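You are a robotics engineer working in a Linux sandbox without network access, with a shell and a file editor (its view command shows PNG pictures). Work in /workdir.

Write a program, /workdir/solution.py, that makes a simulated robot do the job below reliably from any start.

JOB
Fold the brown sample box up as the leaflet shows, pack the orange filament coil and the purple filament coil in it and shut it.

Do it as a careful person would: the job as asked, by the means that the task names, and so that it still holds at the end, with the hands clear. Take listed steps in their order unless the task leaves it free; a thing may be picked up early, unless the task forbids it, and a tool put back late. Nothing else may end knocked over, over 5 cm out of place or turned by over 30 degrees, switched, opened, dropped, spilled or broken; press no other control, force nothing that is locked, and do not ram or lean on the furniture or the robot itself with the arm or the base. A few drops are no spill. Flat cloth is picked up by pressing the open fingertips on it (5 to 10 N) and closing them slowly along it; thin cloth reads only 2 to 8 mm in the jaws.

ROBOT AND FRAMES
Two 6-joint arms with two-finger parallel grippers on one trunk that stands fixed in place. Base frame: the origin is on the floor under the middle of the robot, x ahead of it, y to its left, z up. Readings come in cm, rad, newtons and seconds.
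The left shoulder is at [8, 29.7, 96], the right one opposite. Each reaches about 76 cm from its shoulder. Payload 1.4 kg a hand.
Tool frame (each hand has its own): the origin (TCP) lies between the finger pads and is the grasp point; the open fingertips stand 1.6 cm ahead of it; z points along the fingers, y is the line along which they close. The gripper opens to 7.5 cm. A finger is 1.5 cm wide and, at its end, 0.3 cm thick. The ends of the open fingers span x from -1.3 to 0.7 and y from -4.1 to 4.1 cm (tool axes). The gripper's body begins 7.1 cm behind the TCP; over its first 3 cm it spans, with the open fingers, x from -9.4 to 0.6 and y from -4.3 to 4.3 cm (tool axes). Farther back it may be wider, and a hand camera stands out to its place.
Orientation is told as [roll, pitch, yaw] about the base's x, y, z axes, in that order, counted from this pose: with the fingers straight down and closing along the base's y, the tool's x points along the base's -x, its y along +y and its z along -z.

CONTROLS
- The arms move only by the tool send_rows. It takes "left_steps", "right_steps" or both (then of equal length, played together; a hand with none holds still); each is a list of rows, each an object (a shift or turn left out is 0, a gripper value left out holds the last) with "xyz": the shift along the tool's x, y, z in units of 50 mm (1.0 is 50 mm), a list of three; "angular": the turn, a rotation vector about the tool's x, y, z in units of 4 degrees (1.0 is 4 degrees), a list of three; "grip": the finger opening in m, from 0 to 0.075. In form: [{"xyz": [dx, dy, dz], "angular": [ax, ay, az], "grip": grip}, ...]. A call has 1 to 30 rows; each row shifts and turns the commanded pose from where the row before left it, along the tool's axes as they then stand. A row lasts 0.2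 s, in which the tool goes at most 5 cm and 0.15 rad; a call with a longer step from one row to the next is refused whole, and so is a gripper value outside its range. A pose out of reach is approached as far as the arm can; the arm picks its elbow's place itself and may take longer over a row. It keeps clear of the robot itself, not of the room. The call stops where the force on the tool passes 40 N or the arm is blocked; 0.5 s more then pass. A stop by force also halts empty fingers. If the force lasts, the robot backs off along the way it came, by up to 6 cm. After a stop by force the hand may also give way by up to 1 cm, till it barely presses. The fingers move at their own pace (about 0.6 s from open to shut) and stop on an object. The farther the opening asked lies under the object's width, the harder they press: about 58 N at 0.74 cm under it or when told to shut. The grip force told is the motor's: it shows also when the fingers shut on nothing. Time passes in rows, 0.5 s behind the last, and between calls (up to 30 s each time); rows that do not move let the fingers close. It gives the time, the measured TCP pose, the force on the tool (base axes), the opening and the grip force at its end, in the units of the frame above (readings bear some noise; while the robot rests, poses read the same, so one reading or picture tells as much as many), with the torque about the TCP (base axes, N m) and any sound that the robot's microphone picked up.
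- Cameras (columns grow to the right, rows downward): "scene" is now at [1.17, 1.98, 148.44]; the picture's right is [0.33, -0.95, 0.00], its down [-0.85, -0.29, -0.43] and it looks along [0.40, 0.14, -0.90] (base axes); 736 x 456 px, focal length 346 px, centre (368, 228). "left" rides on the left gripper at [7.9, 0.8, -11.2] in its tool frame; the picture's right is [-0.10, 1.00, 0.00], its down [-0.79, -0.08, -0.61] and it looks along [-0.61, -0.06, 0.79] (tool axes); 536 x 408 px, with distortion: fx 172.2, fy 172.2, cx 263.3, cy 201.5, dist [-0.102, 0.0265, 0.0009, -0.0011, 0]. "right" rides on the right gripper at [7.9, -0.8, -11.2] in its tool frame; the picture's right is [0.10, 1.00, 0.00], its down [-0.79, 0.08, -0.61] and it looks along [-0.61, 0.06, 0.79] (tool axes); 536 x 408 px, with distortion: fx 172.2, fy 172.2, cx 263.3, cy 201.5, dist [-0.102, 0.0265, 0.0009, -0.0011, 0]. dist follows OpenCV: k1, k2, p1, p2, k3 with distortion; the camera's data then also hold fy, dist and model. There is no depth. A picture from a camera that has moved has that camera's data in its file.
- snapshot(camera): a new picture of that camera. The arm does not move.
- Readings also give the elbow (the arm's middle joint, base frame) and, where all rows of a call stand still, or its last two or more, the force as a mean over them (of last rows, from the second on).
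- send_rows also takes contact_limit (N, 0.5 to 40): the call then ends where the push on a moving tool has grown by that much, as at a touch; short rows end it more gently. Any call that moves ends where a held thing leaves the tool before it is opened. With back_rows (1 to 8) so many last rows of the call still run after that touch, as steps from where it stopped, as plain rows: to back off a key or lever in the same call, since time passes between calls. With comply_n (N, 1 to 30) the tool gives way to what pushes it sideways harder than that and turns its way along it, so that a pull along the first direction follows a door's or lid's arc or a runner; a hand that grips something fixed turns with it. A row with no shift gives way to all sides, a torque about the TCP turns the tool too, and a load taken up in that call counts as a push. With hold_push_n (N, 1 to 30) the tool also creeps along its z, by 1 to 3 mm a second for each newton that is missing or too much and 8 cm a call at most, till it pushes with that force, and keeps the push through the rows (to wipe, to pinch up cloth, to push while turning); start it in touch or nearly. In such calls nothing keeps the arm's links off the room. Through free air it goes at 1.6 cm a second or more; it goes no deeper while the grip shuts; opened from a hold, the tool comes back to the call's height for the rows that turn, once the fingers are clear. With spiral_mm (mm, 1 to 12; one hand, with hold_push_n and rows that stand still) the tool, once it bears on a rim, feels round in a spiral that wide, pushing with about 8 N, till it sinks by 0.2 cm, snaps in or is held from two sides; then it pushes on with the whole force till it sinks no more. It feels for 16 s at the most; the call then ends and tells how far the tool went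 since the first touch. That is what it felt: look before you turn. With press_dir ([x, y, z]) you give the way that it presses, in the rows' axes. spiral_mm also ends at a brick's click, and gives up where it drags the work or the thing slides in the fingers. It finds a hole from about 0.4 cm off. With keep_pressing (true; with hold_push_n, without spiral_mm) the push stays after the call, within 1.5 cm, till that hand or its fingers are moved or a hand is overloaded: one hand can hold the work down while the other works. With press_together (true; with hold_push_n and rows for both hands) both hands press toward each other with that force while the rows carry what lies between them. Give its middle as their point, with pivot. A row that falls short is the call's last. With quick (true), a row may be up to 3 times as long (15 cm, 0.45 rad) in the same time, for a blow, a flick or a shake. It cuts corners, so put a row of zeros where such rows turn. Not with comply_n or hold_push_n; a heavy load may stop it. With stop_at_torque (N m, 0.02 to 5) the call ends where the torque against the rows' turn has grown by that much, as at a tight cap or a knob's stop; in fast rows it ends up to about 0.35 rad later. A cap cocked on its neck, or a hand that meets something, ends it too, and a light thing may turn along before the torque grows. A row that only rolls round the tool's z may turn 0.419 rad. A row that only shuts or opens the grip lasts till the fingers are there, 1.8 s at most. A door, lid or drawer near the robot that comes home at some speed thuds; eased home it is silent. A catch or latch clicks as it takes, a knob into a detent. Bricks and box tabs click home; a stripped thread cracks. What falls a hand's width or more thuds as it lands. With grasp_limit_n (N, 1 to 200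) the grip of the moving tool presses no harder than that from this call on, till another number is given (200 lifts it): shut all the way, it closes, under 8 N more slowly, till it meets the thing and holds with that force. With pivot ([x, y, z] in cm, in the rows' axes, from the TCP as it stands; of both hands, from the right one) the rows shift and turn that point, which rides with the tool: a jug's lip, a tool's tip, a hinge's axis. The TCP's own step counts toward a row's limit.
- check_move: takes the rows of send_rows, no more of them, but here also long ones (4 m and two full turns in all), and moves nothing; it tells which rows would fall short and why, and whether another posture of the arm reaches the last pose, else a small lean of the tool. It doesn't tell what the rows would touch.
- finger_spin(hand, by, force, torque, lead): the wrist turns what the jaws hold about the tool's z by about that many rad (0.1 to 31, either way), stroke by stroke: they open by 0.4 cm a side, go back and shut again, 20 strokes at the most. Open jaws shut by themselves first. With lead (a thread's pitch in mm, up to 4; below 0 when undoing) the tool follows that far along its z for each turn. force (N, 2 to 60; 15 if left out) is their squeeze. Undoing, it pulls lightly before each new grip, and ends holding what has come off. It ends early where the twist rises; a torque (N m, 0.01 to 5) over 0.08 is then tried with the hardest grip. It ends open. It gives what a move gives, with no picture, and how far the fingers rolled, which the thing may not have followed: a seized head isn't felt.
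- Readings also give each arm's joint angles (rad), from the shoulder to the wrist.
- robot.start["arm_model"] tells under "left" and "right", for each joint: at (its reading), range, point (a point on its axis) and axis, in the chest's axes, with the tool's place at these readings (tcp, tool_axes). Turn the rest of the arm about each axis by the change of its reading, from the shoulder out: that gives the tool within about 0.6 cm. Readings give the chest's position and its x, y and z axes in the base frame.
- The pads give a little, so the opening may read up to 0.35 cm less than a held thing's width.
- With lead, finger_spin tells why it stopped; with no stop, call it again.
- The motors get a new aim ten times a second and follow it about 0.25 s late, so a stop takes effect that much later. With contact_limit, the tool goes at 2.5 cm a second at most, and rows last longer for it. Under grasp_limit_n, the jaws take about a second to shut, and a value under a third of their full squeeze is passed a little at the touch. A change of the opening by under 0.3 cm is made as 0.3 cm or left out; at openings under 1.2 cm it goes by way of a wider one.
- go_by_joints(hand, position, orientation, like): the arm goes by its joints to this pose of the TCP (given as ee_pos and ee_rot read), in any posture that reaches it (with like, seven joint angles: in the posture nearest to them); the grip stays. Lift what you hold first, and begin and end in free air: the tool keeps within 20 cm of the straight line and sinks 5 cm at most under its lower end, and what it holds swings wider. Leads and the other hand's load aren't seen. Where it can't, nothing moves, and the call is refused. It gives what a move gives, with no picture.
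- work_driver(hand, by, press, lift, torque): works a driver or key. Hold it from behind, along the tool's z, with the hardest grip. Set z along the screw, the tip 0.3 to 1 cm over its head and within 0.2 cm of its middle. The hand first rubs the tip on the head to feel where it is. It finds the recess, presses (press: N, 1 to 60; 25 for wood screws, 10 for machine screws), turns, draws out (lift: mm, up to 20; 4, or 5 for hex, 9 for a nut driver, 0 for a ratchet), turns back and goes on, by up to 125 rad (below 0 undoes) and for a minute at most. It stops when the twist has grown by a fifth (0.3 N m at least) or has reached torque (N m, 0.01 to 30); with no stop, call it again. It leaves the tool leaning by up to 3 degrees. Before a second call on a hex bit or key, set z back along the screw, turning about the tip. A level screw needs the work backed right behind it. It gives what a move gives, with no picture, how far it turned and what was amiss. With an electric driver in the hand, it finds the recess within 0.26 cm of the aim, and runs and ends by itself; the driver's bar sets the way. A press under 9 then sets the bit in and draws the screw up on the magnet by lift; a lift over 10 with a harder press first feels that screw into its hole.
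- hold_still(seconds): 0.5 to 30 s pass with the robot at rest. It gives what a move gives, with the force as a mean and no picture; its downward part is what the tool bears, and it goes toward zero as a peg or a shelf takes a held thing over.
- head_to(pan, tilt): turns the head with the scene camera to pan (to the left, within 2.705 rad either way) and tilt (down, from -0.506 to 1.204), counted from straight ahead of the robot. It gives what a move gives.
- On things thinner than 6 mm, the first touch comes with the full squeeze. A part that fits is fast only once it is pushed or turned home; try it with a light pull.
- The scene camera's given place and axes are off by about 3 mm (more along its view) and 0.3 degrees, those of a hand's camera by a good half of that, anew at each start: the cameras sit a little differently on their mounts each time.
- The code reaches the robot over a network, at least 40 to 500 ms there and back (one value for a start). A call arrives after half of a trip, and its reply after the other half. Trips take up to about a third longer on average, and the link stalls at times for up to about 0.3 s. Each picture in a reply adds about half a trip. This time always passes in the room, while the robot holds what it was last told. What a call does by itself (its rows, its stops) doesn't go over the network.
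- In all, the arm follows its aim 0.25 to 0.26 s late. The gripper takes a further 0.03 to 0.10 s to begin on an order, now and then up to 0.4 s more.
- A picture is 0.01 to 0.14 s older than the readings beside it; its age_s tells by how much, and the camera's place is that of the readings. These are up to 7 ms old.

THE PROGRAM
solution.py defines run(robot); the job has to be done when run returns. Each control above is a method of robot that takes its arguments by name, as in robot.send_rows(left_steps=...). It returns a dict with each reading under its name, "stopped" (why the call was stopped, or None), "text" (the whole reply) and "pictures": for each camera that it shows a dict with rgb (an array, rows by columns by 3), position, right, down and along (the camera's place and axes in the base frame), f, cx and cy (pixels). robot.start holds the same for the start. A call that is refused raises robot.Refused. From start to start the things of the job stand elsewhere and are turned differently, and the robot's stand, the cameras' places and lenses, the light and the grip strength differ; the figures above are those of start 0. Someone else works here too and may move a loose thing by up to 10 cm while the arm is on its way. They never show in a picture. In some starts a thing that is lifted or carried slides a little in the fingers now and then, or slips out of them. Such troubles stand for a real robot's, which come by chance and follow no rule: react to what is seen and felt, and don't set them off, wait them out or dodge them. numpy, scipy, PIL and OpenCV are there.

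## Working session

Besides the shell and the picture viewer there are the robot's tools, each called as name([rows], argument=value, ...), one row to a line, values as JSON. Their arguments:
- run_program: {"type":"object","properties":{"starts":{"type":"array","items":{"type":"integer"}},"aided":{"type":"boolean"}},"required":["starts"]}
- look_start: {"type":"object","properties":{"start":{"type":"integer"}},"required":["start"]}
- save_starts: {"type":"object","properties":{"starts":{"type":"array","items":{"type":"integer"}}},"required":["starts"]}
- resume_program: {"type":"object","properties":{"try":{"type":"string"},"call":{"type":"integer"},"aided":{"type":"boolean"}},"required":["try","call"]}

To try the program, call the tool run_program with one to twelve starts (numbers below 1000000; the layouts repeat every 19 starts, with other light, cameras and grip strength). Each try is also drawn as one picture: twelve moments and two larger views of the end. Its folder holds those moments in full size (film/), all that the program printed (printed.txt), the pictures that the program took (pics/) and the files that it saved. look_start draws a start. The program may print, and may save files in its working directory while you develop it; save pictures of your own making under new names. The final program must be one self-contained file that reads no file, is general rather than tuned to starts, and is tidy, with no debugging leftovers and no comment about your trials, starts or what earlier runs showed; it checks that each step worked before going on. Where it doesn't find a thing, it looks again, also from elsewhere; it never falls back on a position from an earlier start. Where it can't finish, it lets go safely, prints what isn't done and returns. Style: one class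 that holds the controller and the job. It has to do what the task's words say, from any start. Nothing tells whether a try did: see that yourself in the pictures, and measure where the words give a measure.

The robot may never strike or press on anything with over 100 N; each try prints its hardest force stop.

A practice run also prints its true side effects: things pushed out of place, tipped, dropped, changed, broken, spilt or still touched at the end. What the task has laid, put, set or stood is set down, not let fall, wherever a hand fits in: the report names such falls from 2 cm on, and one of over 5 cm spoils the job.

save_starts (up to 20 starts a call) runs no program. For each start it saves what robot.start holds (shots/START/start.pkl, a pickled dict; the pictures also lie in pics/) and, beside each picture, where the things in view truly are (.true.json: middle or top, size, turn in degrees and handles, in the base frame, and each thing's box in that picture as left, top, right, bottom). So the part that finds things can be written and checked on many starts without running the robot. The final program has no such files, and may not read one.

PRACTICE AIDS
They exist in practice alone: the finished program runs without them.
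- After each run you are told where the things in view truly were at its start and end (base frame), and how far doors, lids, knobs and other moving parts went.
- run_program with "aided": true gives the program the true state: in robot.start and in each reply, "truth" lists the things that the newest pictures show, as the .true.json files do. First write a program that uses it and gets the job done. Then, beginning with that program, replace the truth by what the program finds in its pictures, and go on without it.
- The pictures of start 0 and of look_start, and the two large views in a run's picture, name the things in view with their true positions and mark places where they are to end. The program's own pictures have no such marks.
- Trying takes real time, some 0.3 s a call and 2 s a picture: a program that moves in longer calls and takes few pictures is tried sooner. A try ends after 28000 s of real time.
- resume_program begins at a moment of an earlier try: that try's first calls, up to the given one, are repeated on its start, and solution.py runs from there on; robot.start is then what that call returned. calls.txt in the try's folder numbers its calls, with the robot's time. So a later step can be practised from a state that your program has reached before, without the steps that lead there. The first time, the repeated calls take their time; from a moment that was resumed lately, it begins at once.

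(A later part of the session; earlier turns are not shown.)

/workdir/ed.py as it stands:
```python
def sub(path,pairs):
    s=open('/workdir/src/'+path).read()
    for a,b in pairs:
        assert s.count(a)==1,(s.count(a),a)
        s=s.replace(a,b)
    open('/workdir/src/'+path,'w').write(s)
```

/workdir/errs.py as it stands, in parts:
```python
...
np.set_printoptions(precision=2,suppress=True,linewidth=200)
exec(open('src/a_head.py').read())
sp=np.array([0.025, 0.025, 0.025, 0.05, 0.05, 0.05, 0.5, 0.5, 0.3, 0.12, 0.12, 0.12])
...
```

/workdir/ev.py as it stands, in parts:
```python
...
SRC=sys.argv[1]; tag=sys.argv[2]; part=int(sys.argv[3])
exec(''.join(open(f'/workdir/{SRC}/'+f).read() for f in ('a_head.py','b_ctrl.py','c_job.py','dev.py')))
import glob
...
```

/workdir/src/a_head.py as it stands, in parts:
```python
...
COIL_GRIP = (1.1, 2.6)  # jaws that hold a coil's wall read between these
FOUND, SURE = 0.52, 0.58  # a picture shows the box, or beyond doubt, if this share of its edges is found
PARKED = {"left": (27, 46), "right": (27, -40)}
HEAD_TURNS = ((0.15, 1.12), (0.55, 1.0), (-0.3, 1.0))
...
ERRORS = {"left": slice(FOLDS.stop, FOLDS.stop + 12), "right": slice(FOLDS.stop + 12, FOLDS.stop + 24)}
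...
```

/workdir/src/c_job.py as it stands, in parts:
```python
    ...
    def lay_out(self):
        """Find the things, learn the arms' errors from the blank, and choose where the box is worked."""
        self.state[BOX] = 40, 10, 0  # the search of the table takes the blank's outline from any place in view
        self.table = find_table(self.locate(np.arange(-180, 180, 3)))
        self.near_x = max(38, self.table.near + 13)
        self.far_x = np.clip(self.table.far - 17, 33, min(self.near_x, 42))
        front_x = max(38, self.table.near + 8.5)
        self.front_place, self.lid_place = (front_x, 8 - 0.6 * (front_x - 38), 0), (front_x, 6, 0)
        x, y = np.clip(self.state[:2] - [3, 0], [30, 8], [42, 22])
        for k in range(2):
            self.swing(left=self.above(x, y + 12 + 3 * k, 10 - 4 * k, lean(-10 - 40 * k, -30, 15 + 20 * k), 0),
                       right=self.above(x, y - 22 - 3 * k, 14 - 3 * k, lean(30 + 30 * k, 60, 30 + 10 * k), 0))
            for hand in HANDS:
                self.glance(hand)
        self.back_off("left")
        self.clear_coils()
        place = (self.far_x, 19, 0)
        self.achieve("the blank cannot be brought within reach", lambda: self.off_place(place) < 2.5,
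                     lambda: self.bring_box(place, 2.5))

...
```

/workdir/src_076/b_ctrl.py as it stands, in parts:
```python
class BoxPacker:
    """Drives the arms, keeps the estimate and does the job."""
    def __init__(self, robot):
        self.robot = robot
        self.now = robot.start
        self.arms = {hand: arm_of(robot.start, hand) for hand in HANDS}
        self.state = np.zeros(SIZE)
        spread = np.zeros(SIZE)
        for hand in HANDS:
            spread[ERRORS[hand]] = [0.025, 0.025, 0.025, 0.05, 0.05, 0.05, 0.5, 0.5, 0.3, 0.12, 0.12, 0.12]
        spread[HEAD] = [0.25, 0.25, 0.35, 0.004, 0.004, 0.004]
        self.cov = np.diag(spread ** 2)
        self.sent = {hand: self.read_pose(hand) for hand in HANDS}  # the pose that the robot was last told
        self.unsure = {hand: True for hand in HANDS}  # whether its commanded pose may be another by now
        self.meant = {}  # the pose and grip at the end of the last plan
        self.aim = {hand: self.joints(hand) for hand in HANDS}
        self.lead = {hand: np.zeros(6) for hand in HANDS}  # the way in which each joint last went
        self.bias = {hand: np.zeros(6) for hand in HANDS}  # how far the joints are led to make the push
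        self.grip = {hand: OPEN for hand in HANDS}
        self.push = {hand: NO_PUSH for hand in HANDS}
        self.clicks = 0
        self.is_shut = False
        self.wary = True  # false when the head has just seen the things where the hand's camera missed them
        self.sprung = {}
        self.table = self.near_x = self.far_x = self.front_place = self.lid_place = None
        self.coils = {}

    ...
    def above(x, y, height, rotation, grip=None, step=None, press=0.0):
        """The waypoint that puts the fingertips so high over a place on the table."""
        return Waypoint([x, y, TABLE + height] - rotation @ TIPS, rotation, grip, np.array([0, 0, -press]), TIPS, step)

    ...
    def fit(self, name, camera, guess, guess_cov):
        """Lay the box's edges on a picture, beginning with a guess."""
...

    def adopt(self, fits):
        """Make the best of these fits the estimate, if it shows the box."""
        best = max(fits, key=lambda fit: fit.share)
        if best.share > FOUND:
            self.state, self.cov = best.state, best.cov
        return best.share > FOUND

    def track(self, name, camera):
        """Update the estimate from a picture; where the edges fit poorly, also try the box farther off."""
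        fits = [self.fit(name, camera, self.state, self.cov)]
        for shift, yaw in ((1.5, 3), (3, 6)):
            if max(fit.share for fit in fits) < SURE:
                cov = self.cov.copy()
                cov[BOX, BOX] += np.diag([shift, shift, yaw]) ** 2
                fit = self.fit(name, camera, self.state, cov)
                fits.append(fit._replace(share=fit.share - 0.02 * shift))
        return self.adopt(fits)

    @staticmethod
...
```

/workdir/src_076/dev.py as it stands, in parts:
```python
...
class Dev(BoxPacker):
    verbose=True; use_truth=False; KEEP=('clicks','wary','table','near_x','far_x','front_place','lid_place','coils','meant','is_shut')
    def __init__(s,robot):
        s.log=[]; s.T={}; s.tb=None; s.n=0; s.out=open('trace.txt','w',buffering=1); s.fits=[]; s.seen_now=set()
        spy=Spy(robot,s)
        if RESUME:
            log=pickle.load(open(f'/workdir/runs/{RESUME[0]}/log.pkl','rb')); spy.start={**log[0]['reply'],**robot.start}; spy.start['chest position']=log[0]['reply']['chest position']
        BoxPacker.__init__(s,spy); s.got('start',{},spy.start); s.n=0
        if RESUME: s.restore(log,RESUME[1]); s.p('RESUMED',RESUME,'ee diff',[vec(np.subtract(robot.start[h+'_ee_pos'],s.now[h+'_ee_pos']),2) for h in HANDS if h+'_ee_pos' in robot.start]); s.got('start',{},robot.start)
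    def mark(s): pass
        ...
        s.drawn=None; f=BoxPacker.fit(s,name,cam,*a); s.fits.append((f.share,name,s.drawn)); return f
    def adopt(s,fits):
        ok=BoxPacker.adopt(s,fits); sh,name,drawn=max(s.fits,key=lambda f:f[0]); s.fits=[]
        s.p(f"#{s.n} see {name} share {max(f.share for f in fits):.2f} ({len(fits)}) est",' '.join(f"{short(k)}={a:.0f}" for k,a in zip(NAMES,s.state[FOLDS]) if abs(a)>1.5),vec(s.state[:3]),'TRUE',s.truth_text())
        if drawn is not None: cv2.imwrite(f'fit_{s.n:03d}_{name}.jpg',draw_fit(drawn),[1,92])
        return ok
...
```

```bash
cd /workdir && sed -n 288,580p src/c_job.py
```

```text
        if self.fold(name) > 74:  # it cannot stand so steep before it has been laid over
            self.expect(name, 74, 5)
        self.attempt(lambda: self.fold(name) > 76, lambda: self.lay_side(side), 2)
        self.achieve("a side wall does not stay up", lambda: self.fold(name) > 68, lambda: self.lay_side(side), 2)

    # ---- the ears ----

    def on_ear(self, ear, angle, height, grip, press=0.0, step=None):
        """The jaws across an ear that stands at this angle, the fingertips so far up its side wall."""
        _, side, end = ear
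        rotation, shift = panel_frames({("side", side): min(self.fold(("side", side)) + 5, 90), ear: angle})[ear]
        x, z = np.array([0, side * end, 0]), np.array([-side, 0, 0])
        tip = rotation @ [side * (7.65 + height), end * (7.82 + (3.4 if side < 0 else 4.4)), 0] + shift
        tool = np.array([x, np.cross(z, x), z]).T @ about([0, 1, 0], -20 * (side > 0))
        return self.at(tip, rotation @ tool, grip, push=(0, 0, -press), step=step)

    def twist_ear(self, hand, ear, angle, press):
        """Pinch an ear from above and turn it this far in, so that it springs back to about a right angle."""
        start, height = max(self.fold(ear), -10), 3.9
        gap = min(3.5 + 0.12 * (start - self.fold(ear)), OPEN) if self.wary else OPEN
        self.swing(**{hand: self.on_ear(ear, start, 9, gap)})
        self.glance(hand)
        self.pinch(hand, [self.on_ear(ear, start, 6.5, gap), self.on_ear(ear, start, height, gap, step=1)])
        self.sprung[ear] = 50, 10
        self.move(**{hand: [self.on_ear(ear, a, height, 0, np.interp(a, [0, 70], [0, press]), ONE_ROW)
                            for a in steps(start, angle, 6)]})
        rest = 0.6 * angle - 5
        self.move(**{hand: [self.on_ear(ear, a, height, 0, press, ONE_ROW) for a in steps(angle, rest, 7)]
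                     + [self.on_ear(ear, rest, height, 3), self.on_ear(ear, rest, 9, 3)]})
        self.expect(ear, rest - 8, 8)
        del self.sprung[ear]
        self.expect(("side", ear[1]), self.fold(("side", ear[1])), 3)
        self.loosen(0.7, 3)
        self.look(hand)

    def on_inner(self, u, radius, grip, step=None, front=0.0, roll=None, force=0.0):
        """The right jaws across the inner wall, so far up it; it stands on the front wall's end and leans by roll."""
        roll = self.fold("top") + self.fold("inner") - 93 if roll is None else roll
        out, up = polar(5.81, front) + polar(0.68, front + self.fold("top")) + polar(radius, 90 + roll)
        return self.at((u, -8.15 - out, CARD / 2 + up), lean(0, -90, roll, 12 if u else 22), grip,
                       push=(0, *polar(force, 90 - front)), step=step)

    def take_inner(self, u):
        self.swing(right=raised(self.on_inner(u, 8, 4.5), 6))
        self.look("right")
        self.pinch("right", [self.on_inner(u, 7.5, 4.5), self.on_inner(u, 3.6, 4.5, 1.2)])

    def leave_inner(self, u):
        self.move(right=[self.on_inner(u, 3.6, 4.5), self.on_inner(u, 8, 4.5), raised(self.on_inner(u, 8, 4.5), 6)])

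    def fold_three_ears(self, ears):
        """The right hand holds the box by its inner wall while the left one turns these ears in."""
        place = (self.front_place[0], 16, 0)
        self.bring_box(place, 6.5)
        self.stand_by("left")
        self.take_inner(5)
        self.carry("right", place)
        for ear in ears:
            for _ in range(2):
                if self.fold(ear) < EAR_IN:
                    self.twist_ear("left", ear, 160 if ear[2] > 0 else 152, 3)
        self.stand_by("left")
        self.carry("right", self.front_place)
        self.leave_inner(5)

    def fold_last_ear(self, ear):
        """The left hand holds the box down while the right one turns this ear in."""
        self.bring_box(self.front_place)
        self.hold_floor("left", 0, 11)
        self.twist_ear("right", ear, 150, 0)
        self.swing(right=self.at((0, -20, 13), lean(0, 90, 30), 0))
        self.leave_floor("left", 0, 11)

    def fold_ears(self):
        *ears, last = ("ear", 1, 1), ("ear", -1, 1), ("ear", -1, -1), ("ear", 1, -1)
        self.achieve("the ears do not stay in", lambda: min(map(self.fold, ears)) >= EAR_IN,
                     lambda: self.fold_three_ears(ears))
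        self.achieve("the last ear does not stay in", lambda: self.fold(last) >= EAR_IN,
                     lambda: self.fold_last_ear(last))

    # ---- the front wall ----

    def lift_front(self):
        """Lift the front wall by the inner wall, so that it stays half up."""
        self.take_inner(0)
        self.sprung["front"] = 30, 9
        start = self.fold("top") + self.fold("inner") - 93
        self.move(right=[self.on_inner(0, 3.6, 0, ONE_ROW, a, np.interp(a, [0, 52, 77], [start, 8, 17]), 3.5)
                         for a in steps(0, 77, 4)])
        self.move(right=[self.on_inner(0, 3.6, 0, ONE_ROW, a, np.interp(a, [40, 77], [-6, 17]))
                         for a in steps(77, 40, 6)]
                  + [self.on_inner(0, 3.6, 4.5, None, 39, -7), self.on_inner(0, 8, 4.5, None, 39, -7)])
        self.expect("front", 38, 6)
        self.expect("inner", self.fold("inner") + 5, 4)

    def straddle(self, outer, inner, push, step):
        """One right fingertip outside the front wall, the other over the inner wall, both given as (v, w)."""
        span = np.subtract(inner, outer)
        gap, roll = np.hypot(*span), bearing_of(span)
        return self.at((1, *outer), lean(0, 90, roll, 10), gap, -gap / 2, (0, *push), step)._replace(contact=TIPS)

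    def folding(self, height, top, total, radius, ahead, down):
        """The outer fingertip so high on the upright front wall, the inner one so far along the inner wall."""
        return self.straddle((-8.3, height), inner_face(90, top, total, radius), (ahead, -down), 0.4)

    def on_front(self, height, grip, press=0.0, pitch=10, step=0.5):
        """The right jaws across the folded front wall."""
        return self.at((1, -7.8, height), lean(0, pitch=pitch), grip, push=(0, 0, -press), step=step)

    def raise_front(self):
        """Push the front wall upright and begin to fold the inner wall over."""
        def pushing(front, off=0.0, force=0.0, step=None):
            total, roll = self.fold("top") + self.fold("inner"), np.interp(front, [0, 60], [52, 62])
            if total > 72:  # the inner wall already hangs over the box, so the front wall itself takes the push
                outer = [-8.3 - off, CARD / 2] + polar(3.5, 180 - front)
                return self.straddle(outer, outer + polar(6.6, 58), (force, 0), step)
            inner = inner_face(front, self.fold("top"), total + 5 * force, 4) - [off, 0]
            return self.straddle(inner - polar(np.clip(inner[1] - 2.6, CARD, 6.2), roll), inner, (force, 0), step)

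        self.swing(right=raised(pushing(self.fold("front"), 4), 7))
        self.move(right=[pushing(self.fold("front"), 4)])
        self.look("right")
        start = self.fold("front")
        if start < 22:
            raise Halted("the front wall has not come up")
        self.sprung.update(front=(42, 9), inner=(65, 10))
        self.move(right=[pushing(start, 3.5), pushing(start, step=1)]
                  + [pushing(a, 0, 1.5, ONE_ROW) for a in steps(start, 88, 3.5)])
        self.move(right=[self.folding(3.6, 25, 58, 3, 3, 1), self.folding(3.6, 28, 64, 2.2, 2, 3)])
        self.expect("front", 89, 2)
        self.expect("top", self.fold("top") + 4, 3)
        self.expect("inner", max(self.fold("inner"), 58), 4)
        for side in (-1, 1):
            self.expect(("ear", side, -1), 92, 3)

    def on_back_ears(self, height, gap, press=0.0, step=None):
        """The open left fingers laid across the top edges of both back ears."""
        v = 7.82 + polar(3.7, (self.fold(("ear", -1, 1)) + self.fold(("ear", 1, 1))) / 2)[0]
        return self.at((0, v - 1.7, height - 0.3), lean(-90, -90, 55), gap, push=(0, -0.22 * press, -press), step=step)

    def pull_sides(self):
        """Press on the back ears and draw them together, which stands the side walls upright."""
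        self.move(left=[self.on_floor("left", 1, 2.5, CARD), self.on_floor("left", 1, 4, 10),
                        self.on_back_ears(10, OPEN)])
        self.glance("left")
        self.sprung.update({("ear", side, 1): (70, 5) for side in (-1, 1)})
        self.move(left=[self.on_back_ears(7.5, OPEN), self.on_back_ears(6.2, OPEN, 0, 0.5),
                        self.on_back_ears(6.2, OPEN, 8, 0.5)])
        self.move(left=[self.on_back_ears(6.2 - 0.7 * part, OPEN - 2.4 * part, 10, ONE_ROW)
                        for part in steps(0, 1, 0.15)])

    def lock_inner(self):
        """Fold the top and the inner wall over, pinch that to the front wall, and press its tabs home with the palm."""
        self.insist(right=[self.folding(2.8, 50, 90, 1.9, 4, 5), self.folding(2.2, 70, 112, 1.9, 5, 10)])
        for slope, radius, ahead, down in ((38, 1.9, 5, 16), (45, 2.1, 5, 18), (55, 2.4, 4, 16),
                                           (65, 2.8, 2, 10), (75, 3.2, 2, 8)):
            v, w = inner_face(90, 90, 90 + slope, radius)
            height = w - (v + 8.3) / np.tan(np.radians(slope))
            self.insist(right=[self.folding(height, 90, 90 + slope, radius, ahead, down)])
        self.insist(right=[self.on_front(1.3, 2.3, 4, 25, 1), self.on_front(0.7, 2, 7, 30)])
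        for gap, press in ((0.95, 13), (1.0, 16), (0.9, 18), (0.95, 20), (1.05, 20)):
            self.insist(right=[self.on_front(0.6, 0, 8, 30)] * 6)
            locked = self.clicks  # one more press after the click seats the wall fully
            self.insist(right=[self.on_front(0.6, gap, 8, 30)] * 2 + [self.on_front(0.6, gap, 8, 42, 1)])
            with suppress(Halted):
                for pitch in (48, 53):
                    self.move(right=[self.on_front(0.8, gap, press, pitch, 1)._replace(contact=PALM)] * 4)
            if locked:
                break
        self.insist(right=[self.on_front(0.8, 1.3, 3, 30, 1), self.on_front(1.5, 1.3, 0, 10, 1)],
                    left=[self.on_back_ears(6.5, 6), self.on_back_ears(10, 6)])
        if not self.clicks:
            raise Halted("the tabs have not clicked home")
        self.leave_front()

    def leave_front(self):
        self.move(right=[self.on_front(1.5, 3.5), self.on_front(9, 3.5, step=2)])

    def close_front(self):
        self.bring_box(self.front_place)
        self.hold_floor("left", 1, 2.5)
        if self.fold("front") < 22:
            self.lift_front()
        self.raise_front()
        self.pull_sides()
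        self.lock_inner()

    def fold_front(self):
        self.achieve("the inner wall's tabs do not click home", lambda: self.clicks, self.close_front)
        for name, angle in (("front", 90), ("top", 85), ("inner", 95)):
            self.expect(name, angle, 0.7)
        for side in (-1, 1):
            self.expect(("side", side), 90, 1)
            self.expect(("ear", side, -1), 90, 0.5)
            self.expect(("ear", side, 1), 70, 6)
        self.loosen(0.6, 2)

    def tuck_ear(self, side):
        """Sweep a back ear round and pinch it against its side wall, so that it stays at a right angle."""
        def sweeping(angle, height=4.0, grip=None, step=ONE_ROW):
            along, across = polar(4.2, angle)
            gap = min(across + np.interp(angle, [140, 180], [0.9, 0]) + 2 * CARD, OPEN)
            return self.at((side * (7.35 - across + gap / 2), 8.62 + along, height), lean(-90, -90, 27),
                           gap if grip is None else grip, step=step)

        ear = ("ear", side, 1)
        self.swing(left=sweeping(max(self.fold(ear) - 25, 15), 9.5))
        self.look("left")
        start = max(self.fold(ear) - 25, 15)
        self.sprung[ear] = 85, 7
        self.move(left=[sweeping(start, 7, step=2.5), sweeping(start, step=1.2)]
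                  + [sweeping(a) for a in steps(start, 180, 6)] + [sweeping(180, grip=0)] * 4)
        self.move(left=[sweeping(a) for a in steps(180, 85, 12)] + [sweeping(80, 9.5, step=2.5)])
        self.expect(ear, 97, 6)
        self.look("left")

    def tuck_ears(self):
        """The right hand holds the box by its front wall while the left one sets the back ears."""
        self.swing(right=self.on_front(9, 3.5))
        self.look("right")
        self.move(right=[self.on_front(7.5, 3.5, step=2), self.on_front(1.5, 3.5, step=1.2), self.on_front(1.5, 0.9),
                         self.on_front(1.5, 0, 3)])
        self.check_grasp("right", 0.5)
        if self.off_place(self.front_place) > 2:
            self.carry("right", self.front_place)
        for side in (-1, 1):
            if self.fold(("ear", side, 1)) < 86:
                self.tuck_ear(side)
        self.stand_by("left")
        self.carry("right", (self.far_x, 10, 0))
        self.leave_front()
        self.stand_by("right")

    # ---- the back wall and the lid ----

    def on_flap(self, back, roll, radius, grip, step=None):
        """The left jaws across the flap while the back wall and the lid stand at this angle."""
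        out, up = polar(21.14, back) + polar(radius, 90 + roll)
        return self.at((0, 8.15 + out, CARD / 2 + up), lean(0, 90, roll, 15), grip, step=step)

    def nudging(self, hand, place, roll, push=(0, 0), step=None):
        """The shut fingertips at (v, w), pointing towards the other hand by roll."""
        return self.at((0, *place), lean(0, -90 if hand == "left" else 90, roll, 10), 0, push=(0, *push), step=step)

    def lift_back(self):
        """Lift the back wall and the lid by the flap, so that they stay up a little."""
        self.swing(left=self.on_flap(0, self.fold("flap") - 90, 9, 4.5))
        self.look("left")
        start = self.fold("flap") - 90
        self.pinch("left", [self.on_flap(0, start, 6.5, 4.5), self.on_flap(0, start, 3, 4.5, 1.2)])
        self.sprung["back"] = 12, 4.1
        self.move(left=[self.on_flap(a, start + 0.9 * a, 3, 0, ONE_ROW) for a in steps(0, 62, 3)])
        self.move(left=[self.on_flap(a, start + 0.9 * a, 3, 0, ONE_ROW) for a in steps(62, 31, 4)]
                  + [self.on_flap(30, start + 28, 3, 4.5), self.on_flap(30, start + 28, 8, 4.5),
                     self.on_flap(30, 0, 11, 4.5)])
        self.expect("back", 16, 3)
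        self.expect("lid", 1, 2)
        self.look("left")

    def beyond_lid(self):
        """The way of the left fingertips from above, round the flap and down behind the lid."""
        back, lid = self.fold("back"), self.fold("lid")
        return [self.nudging("left", lid_face(back + 12, lid, 24), 20, step=3)] + [
            self.nudging("left", lid_face(max(back - 8, 7), lid, radius), 52) for radius in (21, 13)]

    def raise_back(self):
        """While the right hand holds the box down, push the back wall upright once."""
        self.bring_box(self.lid_place, 2)
        self.swing(left=self.on_flap(self.fold("back"), -15, 9, 4.5))
        self.hold_floor("right", 1, -2)
        if self.fold("back") < 10:
            self.lift_back()
        back, lid = self.fold("back"), self.fold("lid")
        self.move(left=self.beyond_lid())
        self.sprung["back"] = 25, 5
        self.move(left=[self.nudging("left", lid_face(a, lid + 4, np.interp(a, [30, 70], [13, 7])), 52,
                                     (-1.5, 0), ONE_ROW) for a in np.r_[steps(max(back - 8, 7), 93, 4), 93, 93]])
        self.expect("back", 33, 4.1)
        self.expect("lid", 1, 2)
        self.move(left=[self.nudging("left", lid_face(a, lid, radius), 52) for a, radius in ((65, 7), (45, 11))]
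                  + self.beyond_lid()[::-1])
        self.leave_floor("right", 1, -2, 27)
        self.look("right")

    def on_lid(self, lid, force, step=0.6):
        return self.nudging("left", lid_face(90, lid, 6), 42, -polar(force, lid - 5), step)

    def lower_lid(self):
        """With the right hand against the front wall, push the back wall upright and the lid half down."""
        back, rest = self.fold("back"), self.fold("lid")
        self.move(right=[self.nudging("right", (-11, 4.6), 52), self.nudging("right", (-8.6, 4.6), 52, step=0.7)],
                  left=self.beyond_lid() + [self.nudging("left", lid_face(back - 5, rest, 6.5), 62)])
        stages = ((back, 0, 6, 62, 1, 0), (65, 8, 5, 62, 2, 5), (80, 10, 4.6, 60, 3, 10),
```

```bash
cd /workdir && cp -r src src_078 && python3 - <<'EOF'
from ed import sub
sub('a_head.py',[
("FOUND, SURE = 0.52, 0.58  # a picture shows the box, or beyond doubt, if this share of its edges is found\n",
 "FOUND, SURE = 0.52, 0.58  # a picture shows the box, or beyond doubt, if this share of its edges is found\n"
 "CLEAR = 0.62  # the share that it takes while the errors of the camera's arm are unknown\n"
 "ARM_SPREAD = [0.025, 0.025, 0.025, 0.05, 0.05, 0.05, 0.5, 0.5, 0.3, 0.12, 0.12, 0.12]  # joints, shoulder, camera\n")])
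sub('b_ctrl.py',[
("            spread[ERRORS[hand]] = [0.025, 0.025, 0.025, 0.05, 0.05, 0.05, 0.5, 0.5, 0.3, 0.12, 0.12, 0.12]\n",
 "            spread[ERRORS[hand]] = ARM_SPREAD\n"),
("        self.cov = np.diag(spread ** 2)\n",
 "        self.cov = np.diag(spread ** 2)\n        self.learned = set()  # the hands whose arm's errors a picture has shown\n"),
('''    def adopt(self, fits):
        """Make the best of these fits the estimate, if it shows the box."""
        best = max(fits, key=lambda fit: fit.share)
        if best.share > FOUND:
            self.state, self.cov = best.state, best.cov
        return best.share > FOUND

    def track(self, name, camera):
        """Update the estimate from a picture; where the edges fit poorly, also try the box farther off."""
        fits = [self.fit(name, camera, self.state, self.cov)]
''','''    def adopt(self, fits, least=FOUND):
        """Make the best of these fits the estimate, if it shows the box."""
        best = max(fits, key=lambda fit: fit.share)
        if best.share > least:
            self.state, self.cov = best.state, best.cov
        return best.share > least

    def learn(self, hand, camera):
        """Fit a hand's picture as if nothing were known of its arm's errors."""
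        state, cov, errors = self.state.copy(), self.cov.copy(), ERRORS[hand]
        state[errors] = cov[errors, :] = cov[:, errors] = 0
        cov[errors, errors] = np.diag(ARM_SPREAD) ** 2
        found = self.adopt([self.fit(hand, camera, state, cov)], CLEAR)
        if found:
            self.learned.add(hand)
        return found

    def track(self, hand, camera):
        """Update the estimate from a hand's picture; where the edges fit poorly, also try the box farther off."""
        if hand not in self.learned:
            return self.learn(hand, camera)
        fits = [self.fit(hand, camera, self.state, self.cov)]
'''),
('''                fit = self.fit(name, camera, self.state, cov)
                fits.append(fit._replace(share=fit.share - 0.02 * shift))
        return self.adopt(fits)
''','''                fit = self.fit(hand, camera, self.state, cov)
                fits.append(fit._replace(share=fit.share - 0.02 * shift))
        return self.adopt(fits) or not self.wary and self.learn(hand, camera)
''')])
sub('c_job.py',[
("        x, y = np.clip(self.state[:2] - [3, 0], [30, 8], [42, 22])\n","        x, y = np.clip(self.state[:2] - [3, 0], [30, 8], [42, 30])\n"),
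("right=self.above(x, y - 22 - 3 * k,","right=self.above(x, y - 13 - 3 * k,")])
sub('dev.py',[("    def adopt(s,fits):\n        ok=BoxPacker.adopt(s,fits);","    def adopt(s,fits,*a):\n        ok=BoxPacker.adopt(s,fits,*a);"),("KEEP=('clicks',","KEEP=('learned','clicks',")])
EOF
grep -n "self.track(" src/*.py
cat > exp.py <<'EOF'
class Enough(Exception): pass
def experiment(d):
    def stop(): raise Enough()
    d.clear_coils=stop
    try: d.lay_out()
    except Enough: pass
EOF
cat src/a_head.py src/b_ctrl.py src/c_job.py src/dev.py exp.py > solution.py; python3 -m py_compile solution.py; for r in runs/078*; do echo $r $(grep " see " $r/trace.txt | head -5 | awk '{print $3,$5}'); done
```

```text
src/b_ctrl.py:424:        return self.track(hand, self.picture(hand))
src/c_job.py:750:        self.track("right", camera)
runs/078_start1050 scene 0.89 left 0.86 right 0.81 left 0.81 right 0.73
runs/078_start1053 scene 0.92 left 0.83 right 0.80 left 0.81 right 0.73
runs/078_start1064 scene 0.90 left 0.83 right 0.35 left 0.84 right 0.71
runs/078_start1065 scene 0.87 left 0.84 right 0.84 left 0.80 right 0.75
runs/078_start1067 scene 0.82 left 0.84 right 0.88 left 0.77 right 0.85
runs/078_start1068 scene 0.86 left 0.84 right 0.43 left 0.80 right 0.75
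runs/078_start1071 scene 0.89 left 0.81 right 0.86 left 0.73 right 0.73
runs/078_start1073 scene 0.87 left 0.73 right 0.45 left 0.76 right 0.52
runs/078_start1075 scene 0.89 left 0.86 right 0.88 left 0.83 right 0.83
runs/078_start1076 scene 0.91 left 0.84 right 0.39 left 0.82 right 0.43
runs/078_start1077 scene 0.91 left 0.81 right 0.84 left 0.74 right 0.80
runs/078_start1082 scene 0.91 left 0.86 right 0.87 left 0.80 right 0.81
```

run_program(starts=[1064,1068,1073,1076,1053,568,627,669,758,1067,1071,1077], aided=true)

```text
start 1064: the program ran to its end; ended at 20 s after 12 calls; force stops 0; side effects: none; picture: runs/079_start1064/film.png
truly, at the start (base frame, cm): brown sample box middle [36.8, 16.1, 74.1], turned -25.0 degrees; orange filament coil middle [33.5, -9.5, 75.0], turned 175.0 degrees; brown sample box inside top [36.8, 16.3, 74.3], turned -25.0 degrees; purple filament coil middle [61.1, -3.7, 74.8], turned 91.0 degrees; brown sample box left side middle [27.2, 20.5, 74.2], turned to -0.0 degrees (shut 90.0, open 0.0); brown sample box inner wall middle [29.5, 0.2, 74.1], turned to -0.0 degrees (shut 90.0, open 0.0); brown sample box back wall middle [41.4, 26.2, 74.1], turned to 0.0 degrees (shut 90.0, open 0.0); brown sample box left back ear middle [31.7, 30.3, 74.2], turned to 0.0 degrees (shut 90.0, open 0.0); brown sample box wall top middle [30.8, 3.1, 74.2], turned to -0.0 degrees (shut 90.0, open 0.0); brown sample box front wall middle [32.1, 6.0, 74.2], turned to -0.0 degrees (shut 90.0, open 0.0); brown sample box right front ear middle [41.9, 1.9, 74.1], turned to -0.0 degrees (shut 90.0, open 0.0); brown sample box right side middle [46.4, 11.7, 74.1], turned to 0.0 degrees (shut 90.0, open 0.0); brown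 sample box left front ear middle [22.7, 10.7, 74.2], turned to 0.0 degrees (shut 90.0, open 0.0); brown sample box right back ear middle [50.8, 21.5, 74.2], turned to 0.0 degrees (shut 90.0, open 0.0); brown sample box lid middle [45.8, 35.8, 74.1], turned to 0.0 degrees (shut 90.0, open 0.0); brown sample box left lid wing middle [37.3, 40.0, 74.1], turned to 0.0 degrees (shut 90.0, open 0.0)
truly, at the end (base frame, cm): brown sample box middle [36.8, 16.1, 74.1], turned -25.0 degrees; orange filament coil middle [33.5, -9.5, 75.0], turned 175.0 degrees; brown sample box inside top [36.8, 16.3, 74.3], turned -25.0 degrees; purple filament coil middle [61.1, -3.7, 74.8], turned 91.0 degrees; brown sample box left back ear middle [31.7, 30.3, 74.2], turned to 0.0 degrees (shut 90.0, open 0.0); brown sample box inner wall middle [29.5, 0.2, 74.1], turned to -0.0 degrees (shut 90.0, open 0.0); brown sample box wall top middle [30.8, 3.1, 74.2], turned to -0.0 degrees (shut 90.0, open 0.0); brown sample box front wall middle [32.1, 6.0, 74.2], turned to -0.0 degrees (shut 90.0, open 0.0); brown sample box right front ear middle [41.9, 1.9, 74.1], turned to -0.0 degrees (shut 90.0, open 0.0); brown sample box back wall middle [41.4, 26.2, 74.1], turned to 0.0 degrees (shut 90.0, open 0.0); brown sample box left lid wing middle [37.3, 40.0, 74.1], turned to 0.0 degrees (shut 90.0, open 0.0); brown sample box left side middle [27.2, 20.5, 74.2], turned to -0.0 degrees (shut 90.0, open 0.0); brown sample box lid middle [45.8, 35.8, 74.1], turned to 0.0 degrees (shut 90.0, open 0.0); brown sample box left front ear middle [22.7, 10.7, 74.2], turned to 0.0 degrees (shut 90.0, open 0.0); brown sample box right side middle [46.4, 11.7, 74.1], turned to 0.0 degrees (shut 90.0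, open 0.0); brown sample box right back ear middle [50.8, 21.5, 74.2], turned to 0.0 degrees (shut 90.0, open 0.0)
truly, parts that move: brown sample box left side turns from 90 (shut) to 0 (open) degrees: -0 at the start, -0 to -0 on the way, -0 at the end; brown sample box inner wall turns from 90 (shut) to 0 (open) degrees: -0 at the start, -0 to -0 on the way, -0 at the end; brown sample box back wall turns from 90 (shut) to 0 (open) degrees: 0 at the start, 0 to 0 on the way, 0 at the end; brown sample box left back ear turns from 90 (shut) to 0 (open) degrees: 0 at the start, 0 to 0 on the way, 0 at the end; brown sample box wall top turns from 90 (shut) to 0 (open) degrees: -0 at the start, -0 to -0 on the way, -0 at the end; brown sample box front wall turns from 90 (shut) to 0 (open) degrees: -0 at the start, -0 to -0 on the way, -0 at the end; brown sample box right front ear turns from 90 (shut) to 0 (open) degrees: -0 at the start, -0 to -0 on the way, -0 at the end; brown sample box right side turns from 90 (shut) to 0 (open) degrees: 0 at the start, 0 to 0 on the way, 0 at the end

start 1068: the program ran to its end; ended at 19 s after 12 calls; force stops 0; side effects: none; picture: runs/079_start1068/film.png
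truly, at the start (base frame, cm): brown sample box middle [32.1, 28.1, 74.2], turned 2.0 degrees; orange filament coil middle [31.8, 0.7, 74.8], turned -17.0 degrees; brown sample box inside top [32.1, 28.3, 74.3], turned 2.0 degrees; purple filament coil middle [57.7, 0.9, 74.8], turned 177.0 degrees; brown sample box left side middle [21.5, 27.7, 74.2], turned to -0.0 degrees (shut 90.0, open 0.0); brown sample box front wall middle [32.5, 17.1, 74.2], turned to 0.0 degrees (shut 90.0, open 0.0); brown sample box back wall middle [31.6, 39.2, 74.2], turned to -0.1 degrees (shut 90.0, open 0.0); brown sample box left front ear middle [22.0, 16.9, 74.2], turned to 0.0 degrees (shut 90.0, open 0.0); brown sample box left back ear middle [21.1, 38.4, 74.2], turned to -0.0 degrees (shut 90.0, open 0.0); brown sample box right side middle [42.6, 28.6, 74.2], turned to -0.0 degrees (shut 90.0, open 0.0); brown sample box wall top middle [32.7, 13.8, 74.2], turned to -0.0 degrees (shut 90.0, open 0.0); brown sample box inner wall middle [32.8, 10.7, 74.2], turned to -0.0 degrees (shut 90.0, open 0.0); brown sample box right front ear middle [43.1, 17.9, 74.2], turned to 0.0 degrees (shut 90.0, open 0.0); brown sample box right back ear middle [42.1, 39.4, 74.2], turned to -0.0 degrees (shut 90.0, open 0.0); brown sample box lid middle [31.1, 49.8, 74.2], turned to 0.0 degrees (shut 90.0, open 0.0); brown sample box left lid wing middle [21.7, 49.7, 74.2], turned to -0.0 degrees (shut 90.0, open 0.0)
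truly, at the end (base frame, cm): brown sample box middle [32.1, 28.1, 74.2], turned 2.0 degrees; orange filament coil middle [31.8, 0.7, 74.8], turned -17.0 degrees; brown sample box inside top [32.1, 28.3, 74.3], turned 2.0 degrees; purple filament coil middle [57.7, 0.9, 74.8], turned 177.0 degrees; brown sample box inner wall middle [32.8, 10.7, 74.2], turned to -0.0 degrees (shut 90.0, open 0.0); brown sample box wall top middle [32.7, 13.8, 74.2], turned to -0.0 degrees (shut 90.0, open 0.0); brown sample box back wall middle [31.6, 39.2, 74.2], turned to -0.1 degrees (shut 90.0, open 0.0); brown sample box lid middle [31.1, 49.8, 74.2], turned to 0.0 degrees (shut 90.0, open 0.0); brown sample box front wall middle [32.5, 17.1, 74.2], turned to 0.0 degrees (shut 90.0, open 0.0); brown sample box left front ear middle [22.0, 16.9, 74.2], turned to 0.0 degrees (shut 90.0, open 0.0); brown sample box left back ear middle [21.1, 38.4, 74.2], turned to -0.0 degrees (shut 90.0, open 0.0); brown sample box left lid wing middle [21.7, 49.7, 74.2], turned to -0.0 degrees (shut 90.0, open 0.0); brown sample box right lid wing middle [40.5, 50.5, 74.2], turned to -0.0 degrees (shut 90.0, open 0.0); brown sample box right back ear middle [42.1, 39.4, 74.2], turned to -0.0 degrees (shut 90.0, open 0.0); brown sample box right front ear middle [43.1, 17.9, 74.2], turned to 0.0 degrees (shut 90.0, open 0.0); brown sample box lid flap middle [30.7, 59.8, 74.1], turned to -0.0 degrees (shut 90.0, open 0.0)
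truly, parts that move: brown sample box left side turns from 90 (shut) to 0 (open) degrees: -0 at the start, -0 to -0 on the way, -0 at the end; brown sample box front wall turns from 90 (shut) to 0 (open) degrees: 0 at the start, 0 to 0 on the way, 0 at the end; brown sample box back wall turns from 90 (shut) to 0 (open) degrees: -0.1 at the start, -0.1 to -0.1 on the way, -0.1 at the end; brown sample box left front ear turns from 90 (shut) to 0 (open) degrees: 0 at the start, 0 to 0 on the way, 0 at the end; brown sample box left back ear turns from 90 (shut) to 0 (open) degrees: -0 at the start, -0 to -0 on the way, -0 at the end; brown sample box right side turns from 90 (shut) to 0 (open) degrees: -0 at the start, -0 to -0 on the way, -0 at the end; brown sample box wall top turns from 90 (shut) to 0 (open) degrees: -0 at the start, -0 to -0 on the way, -0 at the end; brown sample box inner wall turns from 90 (shut) to 0 (open) degrees: -0 at the start, -0 to -0 on the way, -0 at the end

start 1073: the program ran to its end; ended at 19 s after 12 calls; force stops 0; side effects: none; picture: runs/079_start1073/film.png
truly, at the start (base frame, cm): brown sample box middle [40.8, 36.9, 74.2], turned 37.0 degrees; orange filament coil middle [41.7, -9.3, 74.8], turned 141.0 degrees; brown sample box inside top [40.7, 37.0, 74.3], turned 37.0 degrees; purple filament coil middle [61.4, -6.6, 74.8], turned 174.0 degrees; brown sample box left side middle [32.4, 30.5, 74.2], turned to -0.0 degrees (shut 90.0, open 0.0); brown sample box left back ear middle [25.9, 39.1, 74.2], turned to -0.0 degrees (shut 90.0, open 0.0); brown sample box back wall middle [34.1, 45.7, 74.2], turned to -0.1 degrees (shut 90.0, open 0.0); brown sample box left front ear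 middle [38.9, 22.0, 74.2], turned to 0.0 degrees (shut 90.0, open 0.0); brown sample box front wall middle [47.5, 28.1, 74.2], turned to 0.0 degrees (shut 90.0, open 0.0); brown sample box right side middle [49.3, 43.3, 74.2], turned to -0.0 degrees (shut 90.0, open 0.0); brown sample box wall top middle [49.5, 25.5, 74.2], turned to -0.0 degrees (shut 90.0, open 0.0); brown sample box right back ear middle [42.7, 51.9, 74.2], turned to -0.0 degrees (shut 90.0, open 0.0); brown sample box left lid wing middle [20.0, 48.7, 74.2], turned to -0.0 degrees (shut 90.0, open 0.0); brown sample box lid middle [27.8, 54.1, 74.2], turned to 0.0 degrees (shut 90.0, open 0.0); brown sample box inner wall middle [51.4, 23.0, 74.2], turned to -0.0 degrees (shut 90.0, open 0.0); brown sample box right front ear middle [55.7, 34.7, 74.2], turned to 0.0 degrees (shut 90.0, open 0.0)
truly, at the end (base frame, cm): brown sample box middle [40.8, 36.9, 74.2], turned 37.0 degrees; orange filament coil middle [41.7, -9.3, 74.8], turned 141.0 degrees; brown sample box inside top [40.7, 37.0, 74.3], turned 37.0 degrees; purple filament coil middle [61.4, -6.6, 74.8], turned 174.0 degrees; brown sample box back wall middle [34.1, 45.7, 74.2], turned to -0.1 degrees (shut 90.0, open 0.0); brown sample box right back ear middle [42.7, 51.9, 74.2], turned to -0.0 degrees (shut 90.0, open 0.0); brown sample box left front ear middle [38.9, 22.0, 74.2], turned to 0.0 degrees (shut 90.0, open 0.0); brown sample box right side middle [49.3, 43.3, 74.2], turned to -0.0 degrees (shut 90.0, open 0.0); brown sample box left back ear middle [25.9, 39.1, 74.2], turned to -0.0 degrees (shut 90.0, open 0.0); brown sample box lid middle [27.8, 54.1, 74.2], turned to 0.0 degrees (shut 90.0, open 0.0); brown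 sample box left side middle [32.4, 30.5, 74.2], turned to -0.0 degrees (shut 90.0, open 0.0); brown sample box right lid wing middle [35.1, 60.1, 74.2], turned to -0.0 degrees (shut 90.0, open 0.0); brown sample box inner wall middle [51.4, 23.0, 74.2], turned to -0.0 degrees (shut 90.0, open 0.0); brown sample box left lid wing middle [20.0, 48.7, 74.2], turned to -0.0 degrees (shut 90.0, open 0.0); brown sample box wall top middle [49.5, 25.5, 74.2], turned to -0.0 degrees (shut 90.0, open 0.0); brown sample box front wall middle [47.5, 28.1, 74.2], turned to 0.0 degrees (shut 90.0, open 0.0)
truly, parts that move: brown sample box left side turns from 90 (shut) to 0 (open) degrees: -0 at the start, -0 to -0 on the way, -0 at the end; brown sample box left back ear turns from 90 (shut) to 0 (open) degrees: -0 at the start, -0 to -0 on the way, -0 at the end; brown sample box back wall turns from 90 (shut) to 0 (open) degrees: -0.1 at the start, -0.1 to -0.1 on the way, -0.1 at the end; brown sample box left front ear turns from 90 (shut) to 0 (open) degrees: 0 at the start, 0 to 0 on the way, 0 at the end; brown sample box front wall turns from 90 (shut) to 0 (open) degrees: 0 at the start, 0 to 0 on the way, 0 at the end; brown sample box right side turns from 90 (shut) to 0 (open) degrees: -0 at the start, -0 to -0 on the way, -0 at the end; brown sample box wall top turns from 90 (shut) to 0 (open) degrees: -0 at the start, -0 to -0 on the way, -0 at the end; brown sample box right back ear turns from 90 (shut) to 0 (open) degrees: -0 at the start, -0 to -0 on the way, -0 at the end

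start 1076: the program ran to its end; ended at 19 s after 12 calls; force stops 0; side effects: none; picture: runs/079_start1076/film.png
truly, at the start (base frame, cm): brown sample box middle [36.4, 14.1, 74.2], turned -5.0 degrees; orange filament coil middle [32.3, -21.4, 74.8], turned 78.0 degrees; brown sample box inside top [36.4, 14.3, 74.3], turned -5.0 degrees; purple filament coil middle [61.8, -16.3, 74.8], turned -154.0 degrees; brown sample box front wall middle [35.5, 3.1, 74.2], turned to 0.0 degrees (shut 90.0, open 0.0); brown sample box left side middle [25.9, 15.0, 74.2], turned to -0.0 degrees (shut 90.0, open 0.0); brown sample box left front ear middle [25.0, 4.3, 74.2], turned to 0.0 degrees (shut 90.0, open 0.0); brown sample box wall top middle [35.2, -0.1, 74.2], turned to -0.0 degrees (shut 90.0, open 0.0); brown sample box inner wall middle [35.0, -3.3, 74.2], turned to -0.0 degrees (shut 90.0, open 0.0); brown sample box right side middle [46.9, 13.3, 74.2], turned to -0.0 degrees (shut 90.0, open 0.0); brown sample box right front ear middle [46.0, 2.5, 74.2], turned to 0.0 degrees (shut 90.0, open 0.0); brown sample box back wall middle [37.3, 25.2, 74.2], turned to -0.1 degrees (shut 90.0, open 0.0); brown sample box left back ear middle [26.8, 25.7, 74.2], turned to -0.0 degrees (shut 90.0, open 0.0); brown sample box right back ear middle [47.8, 24.0, 74.2], turned to -0.0 degrees (shut 90.0, open 0.0); brown sample box lid middle [38.2, 35.7, 74.2], turned to 0.0 degrees (shut 90.0, open 0.0); brown sample box left lid wing middle [28.8, 36.8, 74.2], turned to -0.0 degrees (shut 90.0, open 0.0)
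truly, at the end (base frame, cm): brown sample box middle [36.4, 14.1, 74.2], turned -5.0 degrees; orange filament coil middle [32.3, -21.4, 74.8], turned 78.0 degrees; brown sample box inside top [36.4, 14.3, 74.3], turned -5.0 degrees; purple filament coil middle [61.8, -16.3, 74.8], turned -154.0 degrees; brown sample box inner wall middle [35.0, -3.3, 74.2], turned to -0.0 degrees (shut 90.0, open 0.0); brown sample box wall top middle [35.2, -0.1, 74.2], turned to -0.0 degrees (shut 90.0, open 0.0); brown sample box front wall middle [35.5, 3.1, 74.2], turned to 0.0 degrees (shut 90.0, open 0.0); brown sample box back wall middle [37.3, 25.2, 74.2], turned to -0.1 degrees (shut 90.0, open 0.0); brown sample box left back ear middle [26.8, 25.7, 74.2], turned to -0.0 degrees (shut 90.0, open 0.0); brown sample box lid middle [38.2, 35.7, 74.2], turned to 0.0 degrees (shut 90.0, open 0.0); brown sample box left lid wing middle [28.8, 36.8, 74.2], turned to -0.0 degrees (shut 90.0, open 0.0); brown sample box left front ear middle [25.0, 4.3, 74.2], turned to 0.0 degrees (shut 90.0, open 0.0); brown sample box right front ear middle [46.0, 2.5, 74.2], turned to 0.0 degrees (shut 90.0, open 0.0); brown sample box right back ear middle [47.8, 24.0, 74.2], turned to -0.0 degrees (shut 90.0, open 0.0); brown sample box right lid wing middle [47.7, 35.2, 74.2], turned to -0.0 degrees (shut 90.0, open 0.0); brown sample box left side middle [25.9, 15.0, 74.2], turned to -0.0 degrees (shut 90.0, open 0.0)
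truly, parts that move: brown sample box front wall turns from 90 (shut) to 0 (open) degrees: 0 at the start, 0 to 0 on the way, 0 at the end; brown sample box left side turns from 90 (shut) to 0 (open) degrees: -0 at the start, -0 to -0 on the way, -0 at the end; brown sample box left front ear turns from 90 (shut) to 0 (open) degrees: 0 at the start, 0 to 0 on the way, 0 at the end; brown sample box wall top turns from 90 (shut) to 0 (open) degrees: -0 at the start, -0 to -0 on the way, -0 at the end; brown sample box inner wall turns from 90 (shut) to 0 (open) degrees: -0 at the start, -0 to -0 on the way, -0 at the end; brown sample box right side turns from 90 (shut) to 0 (open) degrees: -0 at the start, -0 to -0 on the way, -0 at the end; brown sample box right front ear turns from 90 (shut) to 0 (open) degrees: 0 at the start, 0 to 0 on the way, 0 at the end; brown sample box back wall turns from 90 (shut) to 0 (open) degrees: -0.1 at the start, -0.1 to -0.1 on the way, -0.1 at the end

start 1053: the program ran to its end; ended at 22 s after 12 calls; force stops 0; side effects: none; picture: runs/079_start1053/film.png
truly, at the start (base frame, cm): brown sample box middle [47.2, 20.3, 74.2], turned -7.0 degrees; orange filament coil middle [40.7, -16.0, 74.8], turned -113.0 degrees; brown sample box inside top [47.3, 20.5, 74.3], turned -7.0 degrees; purple filament coil middle [64.6, -21.6, 74.8], turned 150.0 degrees; third computer middle [26.5, 76.0, 82.6], turned 150.0 degrees; brown sample box left lid wing middle [40.7, 43.3, 74.2], turned to -0.0 degrees (shut 90.0, open 0.0); brown sample box lid flap middle [51.3, 51.8, 74.1], turned to -0.0 degrees (shut 90.0, open 0.0); brown sample box lid middle [50.0, 41.8, 74.2], turned to 0.0 degrees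 (shut 90.0, open 0.0); brown sample box left back ear middle [38.2, 32.4, 74.2], turned to -0.0 degrees (shut 90.0, open 0.0); brown sample box back wall middle [48.7, 31.3, 74.2], turned to -0.1 degrees (shut 90.0, open 0.0); brown sample box right lid wing middle [59.4, 40.9, 74.2], turned to -0.0 degrees (shut 90.0, open 0.0); brown sample box left side middle [36.8, 21.7, 74.2], turned to -0.0 degrees (shut 90.0, open 0.0); brown sample box right back ear middle [59.1, 29.7, 74.2], turned to -0.0 degrees (shut 90.0, open 0.0)
truly, at the end (base frame, cm): brown sample box middle [47.2, 20.3, 74.2], turned -7.0 degrees; orange filament coil middle [40.7, -16.0, 74.8], turned -113.0 degrees; brown sample box inside top [47.3, 20.5, 74.3], turned -7.0 degrees; purple filament coil middle [64.6, -21.6, 74.8], turned 150.0 degrees; brown sample box inner wall middle [45.0, 3.0, 74.2], turned to -0.0 degrees (shut 90.0, open 0.0); brown sample box wall top middle [45.4, 6.1, 74.2], turned to -0.0 degrees (shut 90.0, open 0.0); brown sample box left back ear middle [38.2, 32.4, 74.2], turned to -0.0 degrees (shut 90.0, open 0.0); brown sample box front wall middle [45.8, 9.4, 74.2], turned to 0.0 degrees (shut 90.0, open 0.0); brown sample box left lid wing middle [40.7, 43.3, 74.2], turned to -0.0 degrees (shut 90.0, open 0.0); brown sample box back wall middle [48.7, 31.3, 74.2], turned to -0.1 degrees (shut 90.0, open 0.0); brown sample box left front ear middle [35.4, 11.0, 74.2], turned to 0.0 degrees (shut 90.0, open 0.0); brown sample box lid middle [50.0, 41.8, 74.2], turned to 0.0 degrees (shut 90.0, open 0.0); brown sample box left side middle [36.8, 21.7, 74.2], turned to -0.0 degrees (shut 90.0, open 0.0); brown sample box right front ear middle [56.3, 8.3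, 74.2], turned to 0.0 degrees (shut 90.0, open 0.0); brown sample box right back ear middle [59.1, 29.7, 74.2], turned to -0.0 degrees (shut 90.0, open 0.0); brown sample box right lid wing middle [59.4, 40.9, 74.2], turned to -0.0 degrees (shut 90.0, open 0.0)
truly, parts that move: brown sample box left lid wing turns from 90 (shut) to 0 (open) degrees: -0 at the start, -0 to -0 on the way, -0 at the end; brown sample box lid flap turns from 90 (shut) to 0 (open) degrees: -0 at the start, -0 to -0 on the way, -0 at the end; brown sample box lid turns from 90 (shut) to 0 (open) degrees: 0 at the start, 0 to 0 on the way, 0 at the end; brown sample box left back ear turns from 90 (shut) to 0 (open) degrees: -0 at the start, -0 to -0 on the way, -0 at the end; brown sample box back wall turns from 90 (shut) to 0 (open) degrees: -0.1 at the start, -0.1 to -0.1 on the way, -0.1 at the end; brown sample box right lid wing turns from 90 (shut) to 0 (open) degrees: -0 at the start, -0 to -0 on the way, -0 at the end; brown sample box left side turns from 90 (shut) to 0 (open) degrees: -0 at the start, -0 to -0 on the way, -0 at the end; brown sample box right back ear turns from 90 (shut) to 0 (open) degrees: -0 at the start, -0 to -0 on the way, -0 at the end

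start 568: the program ran to its end; ended at 22 s after 12 calls; force stops 0; side effects: none; picture: runs/079_start568/film.png
truly, at the start (base frame, cm): brown sample box middle [46.0, 9.5, 74.1], turned 3.0 degrees; orange filament coil middle [40.9, -21.3, 74.8], turned -96.0 degrees; brown sample box inside top [46.0, 9.7, 74.3], turned 3.0 degrees; purple filament coil middle [67.4, -19.3, 74.8], turned 56.0 degrees; brown sample box left back ear middle [34.9, 19.6, 74.1], turned to 0.0 degrees (shut 90.0, open 0.0); brown sample box left side middle [35.5, 8.9, 74.1], turned to -0.0 degrees (shut 90.0, open 0.0); brown sample box back wall middle [45.4, 20.6, 74.1], turned to -0.0 degrees (shut 90.0, open 0.0); brown sample box left lid wing middle [35.3, 30.9, 74.1], turned to 0.0 degrees (shut 90.0, open 0.0); brown sample box lid middle [44.8, 31.1, 74.1], turned to 0.0 degrees (shut 90.0, open 0.0); brown sample box left front ear middle [36.1, -1.8, 74.1], turned to -0.0 degrees (shut 90.0, open 0.0); brown sample box right back ear middle [55.9, 20.9, 74.1], turned to 0.0 degrees (shut 90.0, open 0.0); brown sample box front wall middle [46.7, -1.5, 74.1], turned to -0.0 degrees (shut 90.0, open 0.0); brown sample box right side middle [56.6, 10.1, 74.1], turned to -0.0 degrees (shut 90.0, open 0.0); brown sample box right lid wing middle [54.2, 32.0, 74.1], turned to 0.0 degrees (shut 90.0, open 0.0); brown sample box wall top middle [46.9, -4.8, 74.1], turned to -0.0 degrees (shut 90.0, open 0.0); brown sample box lid flap middle [44.2, 41.2, 74.1], turned to 0.0 degrees (shut 90.0, open 0.0)
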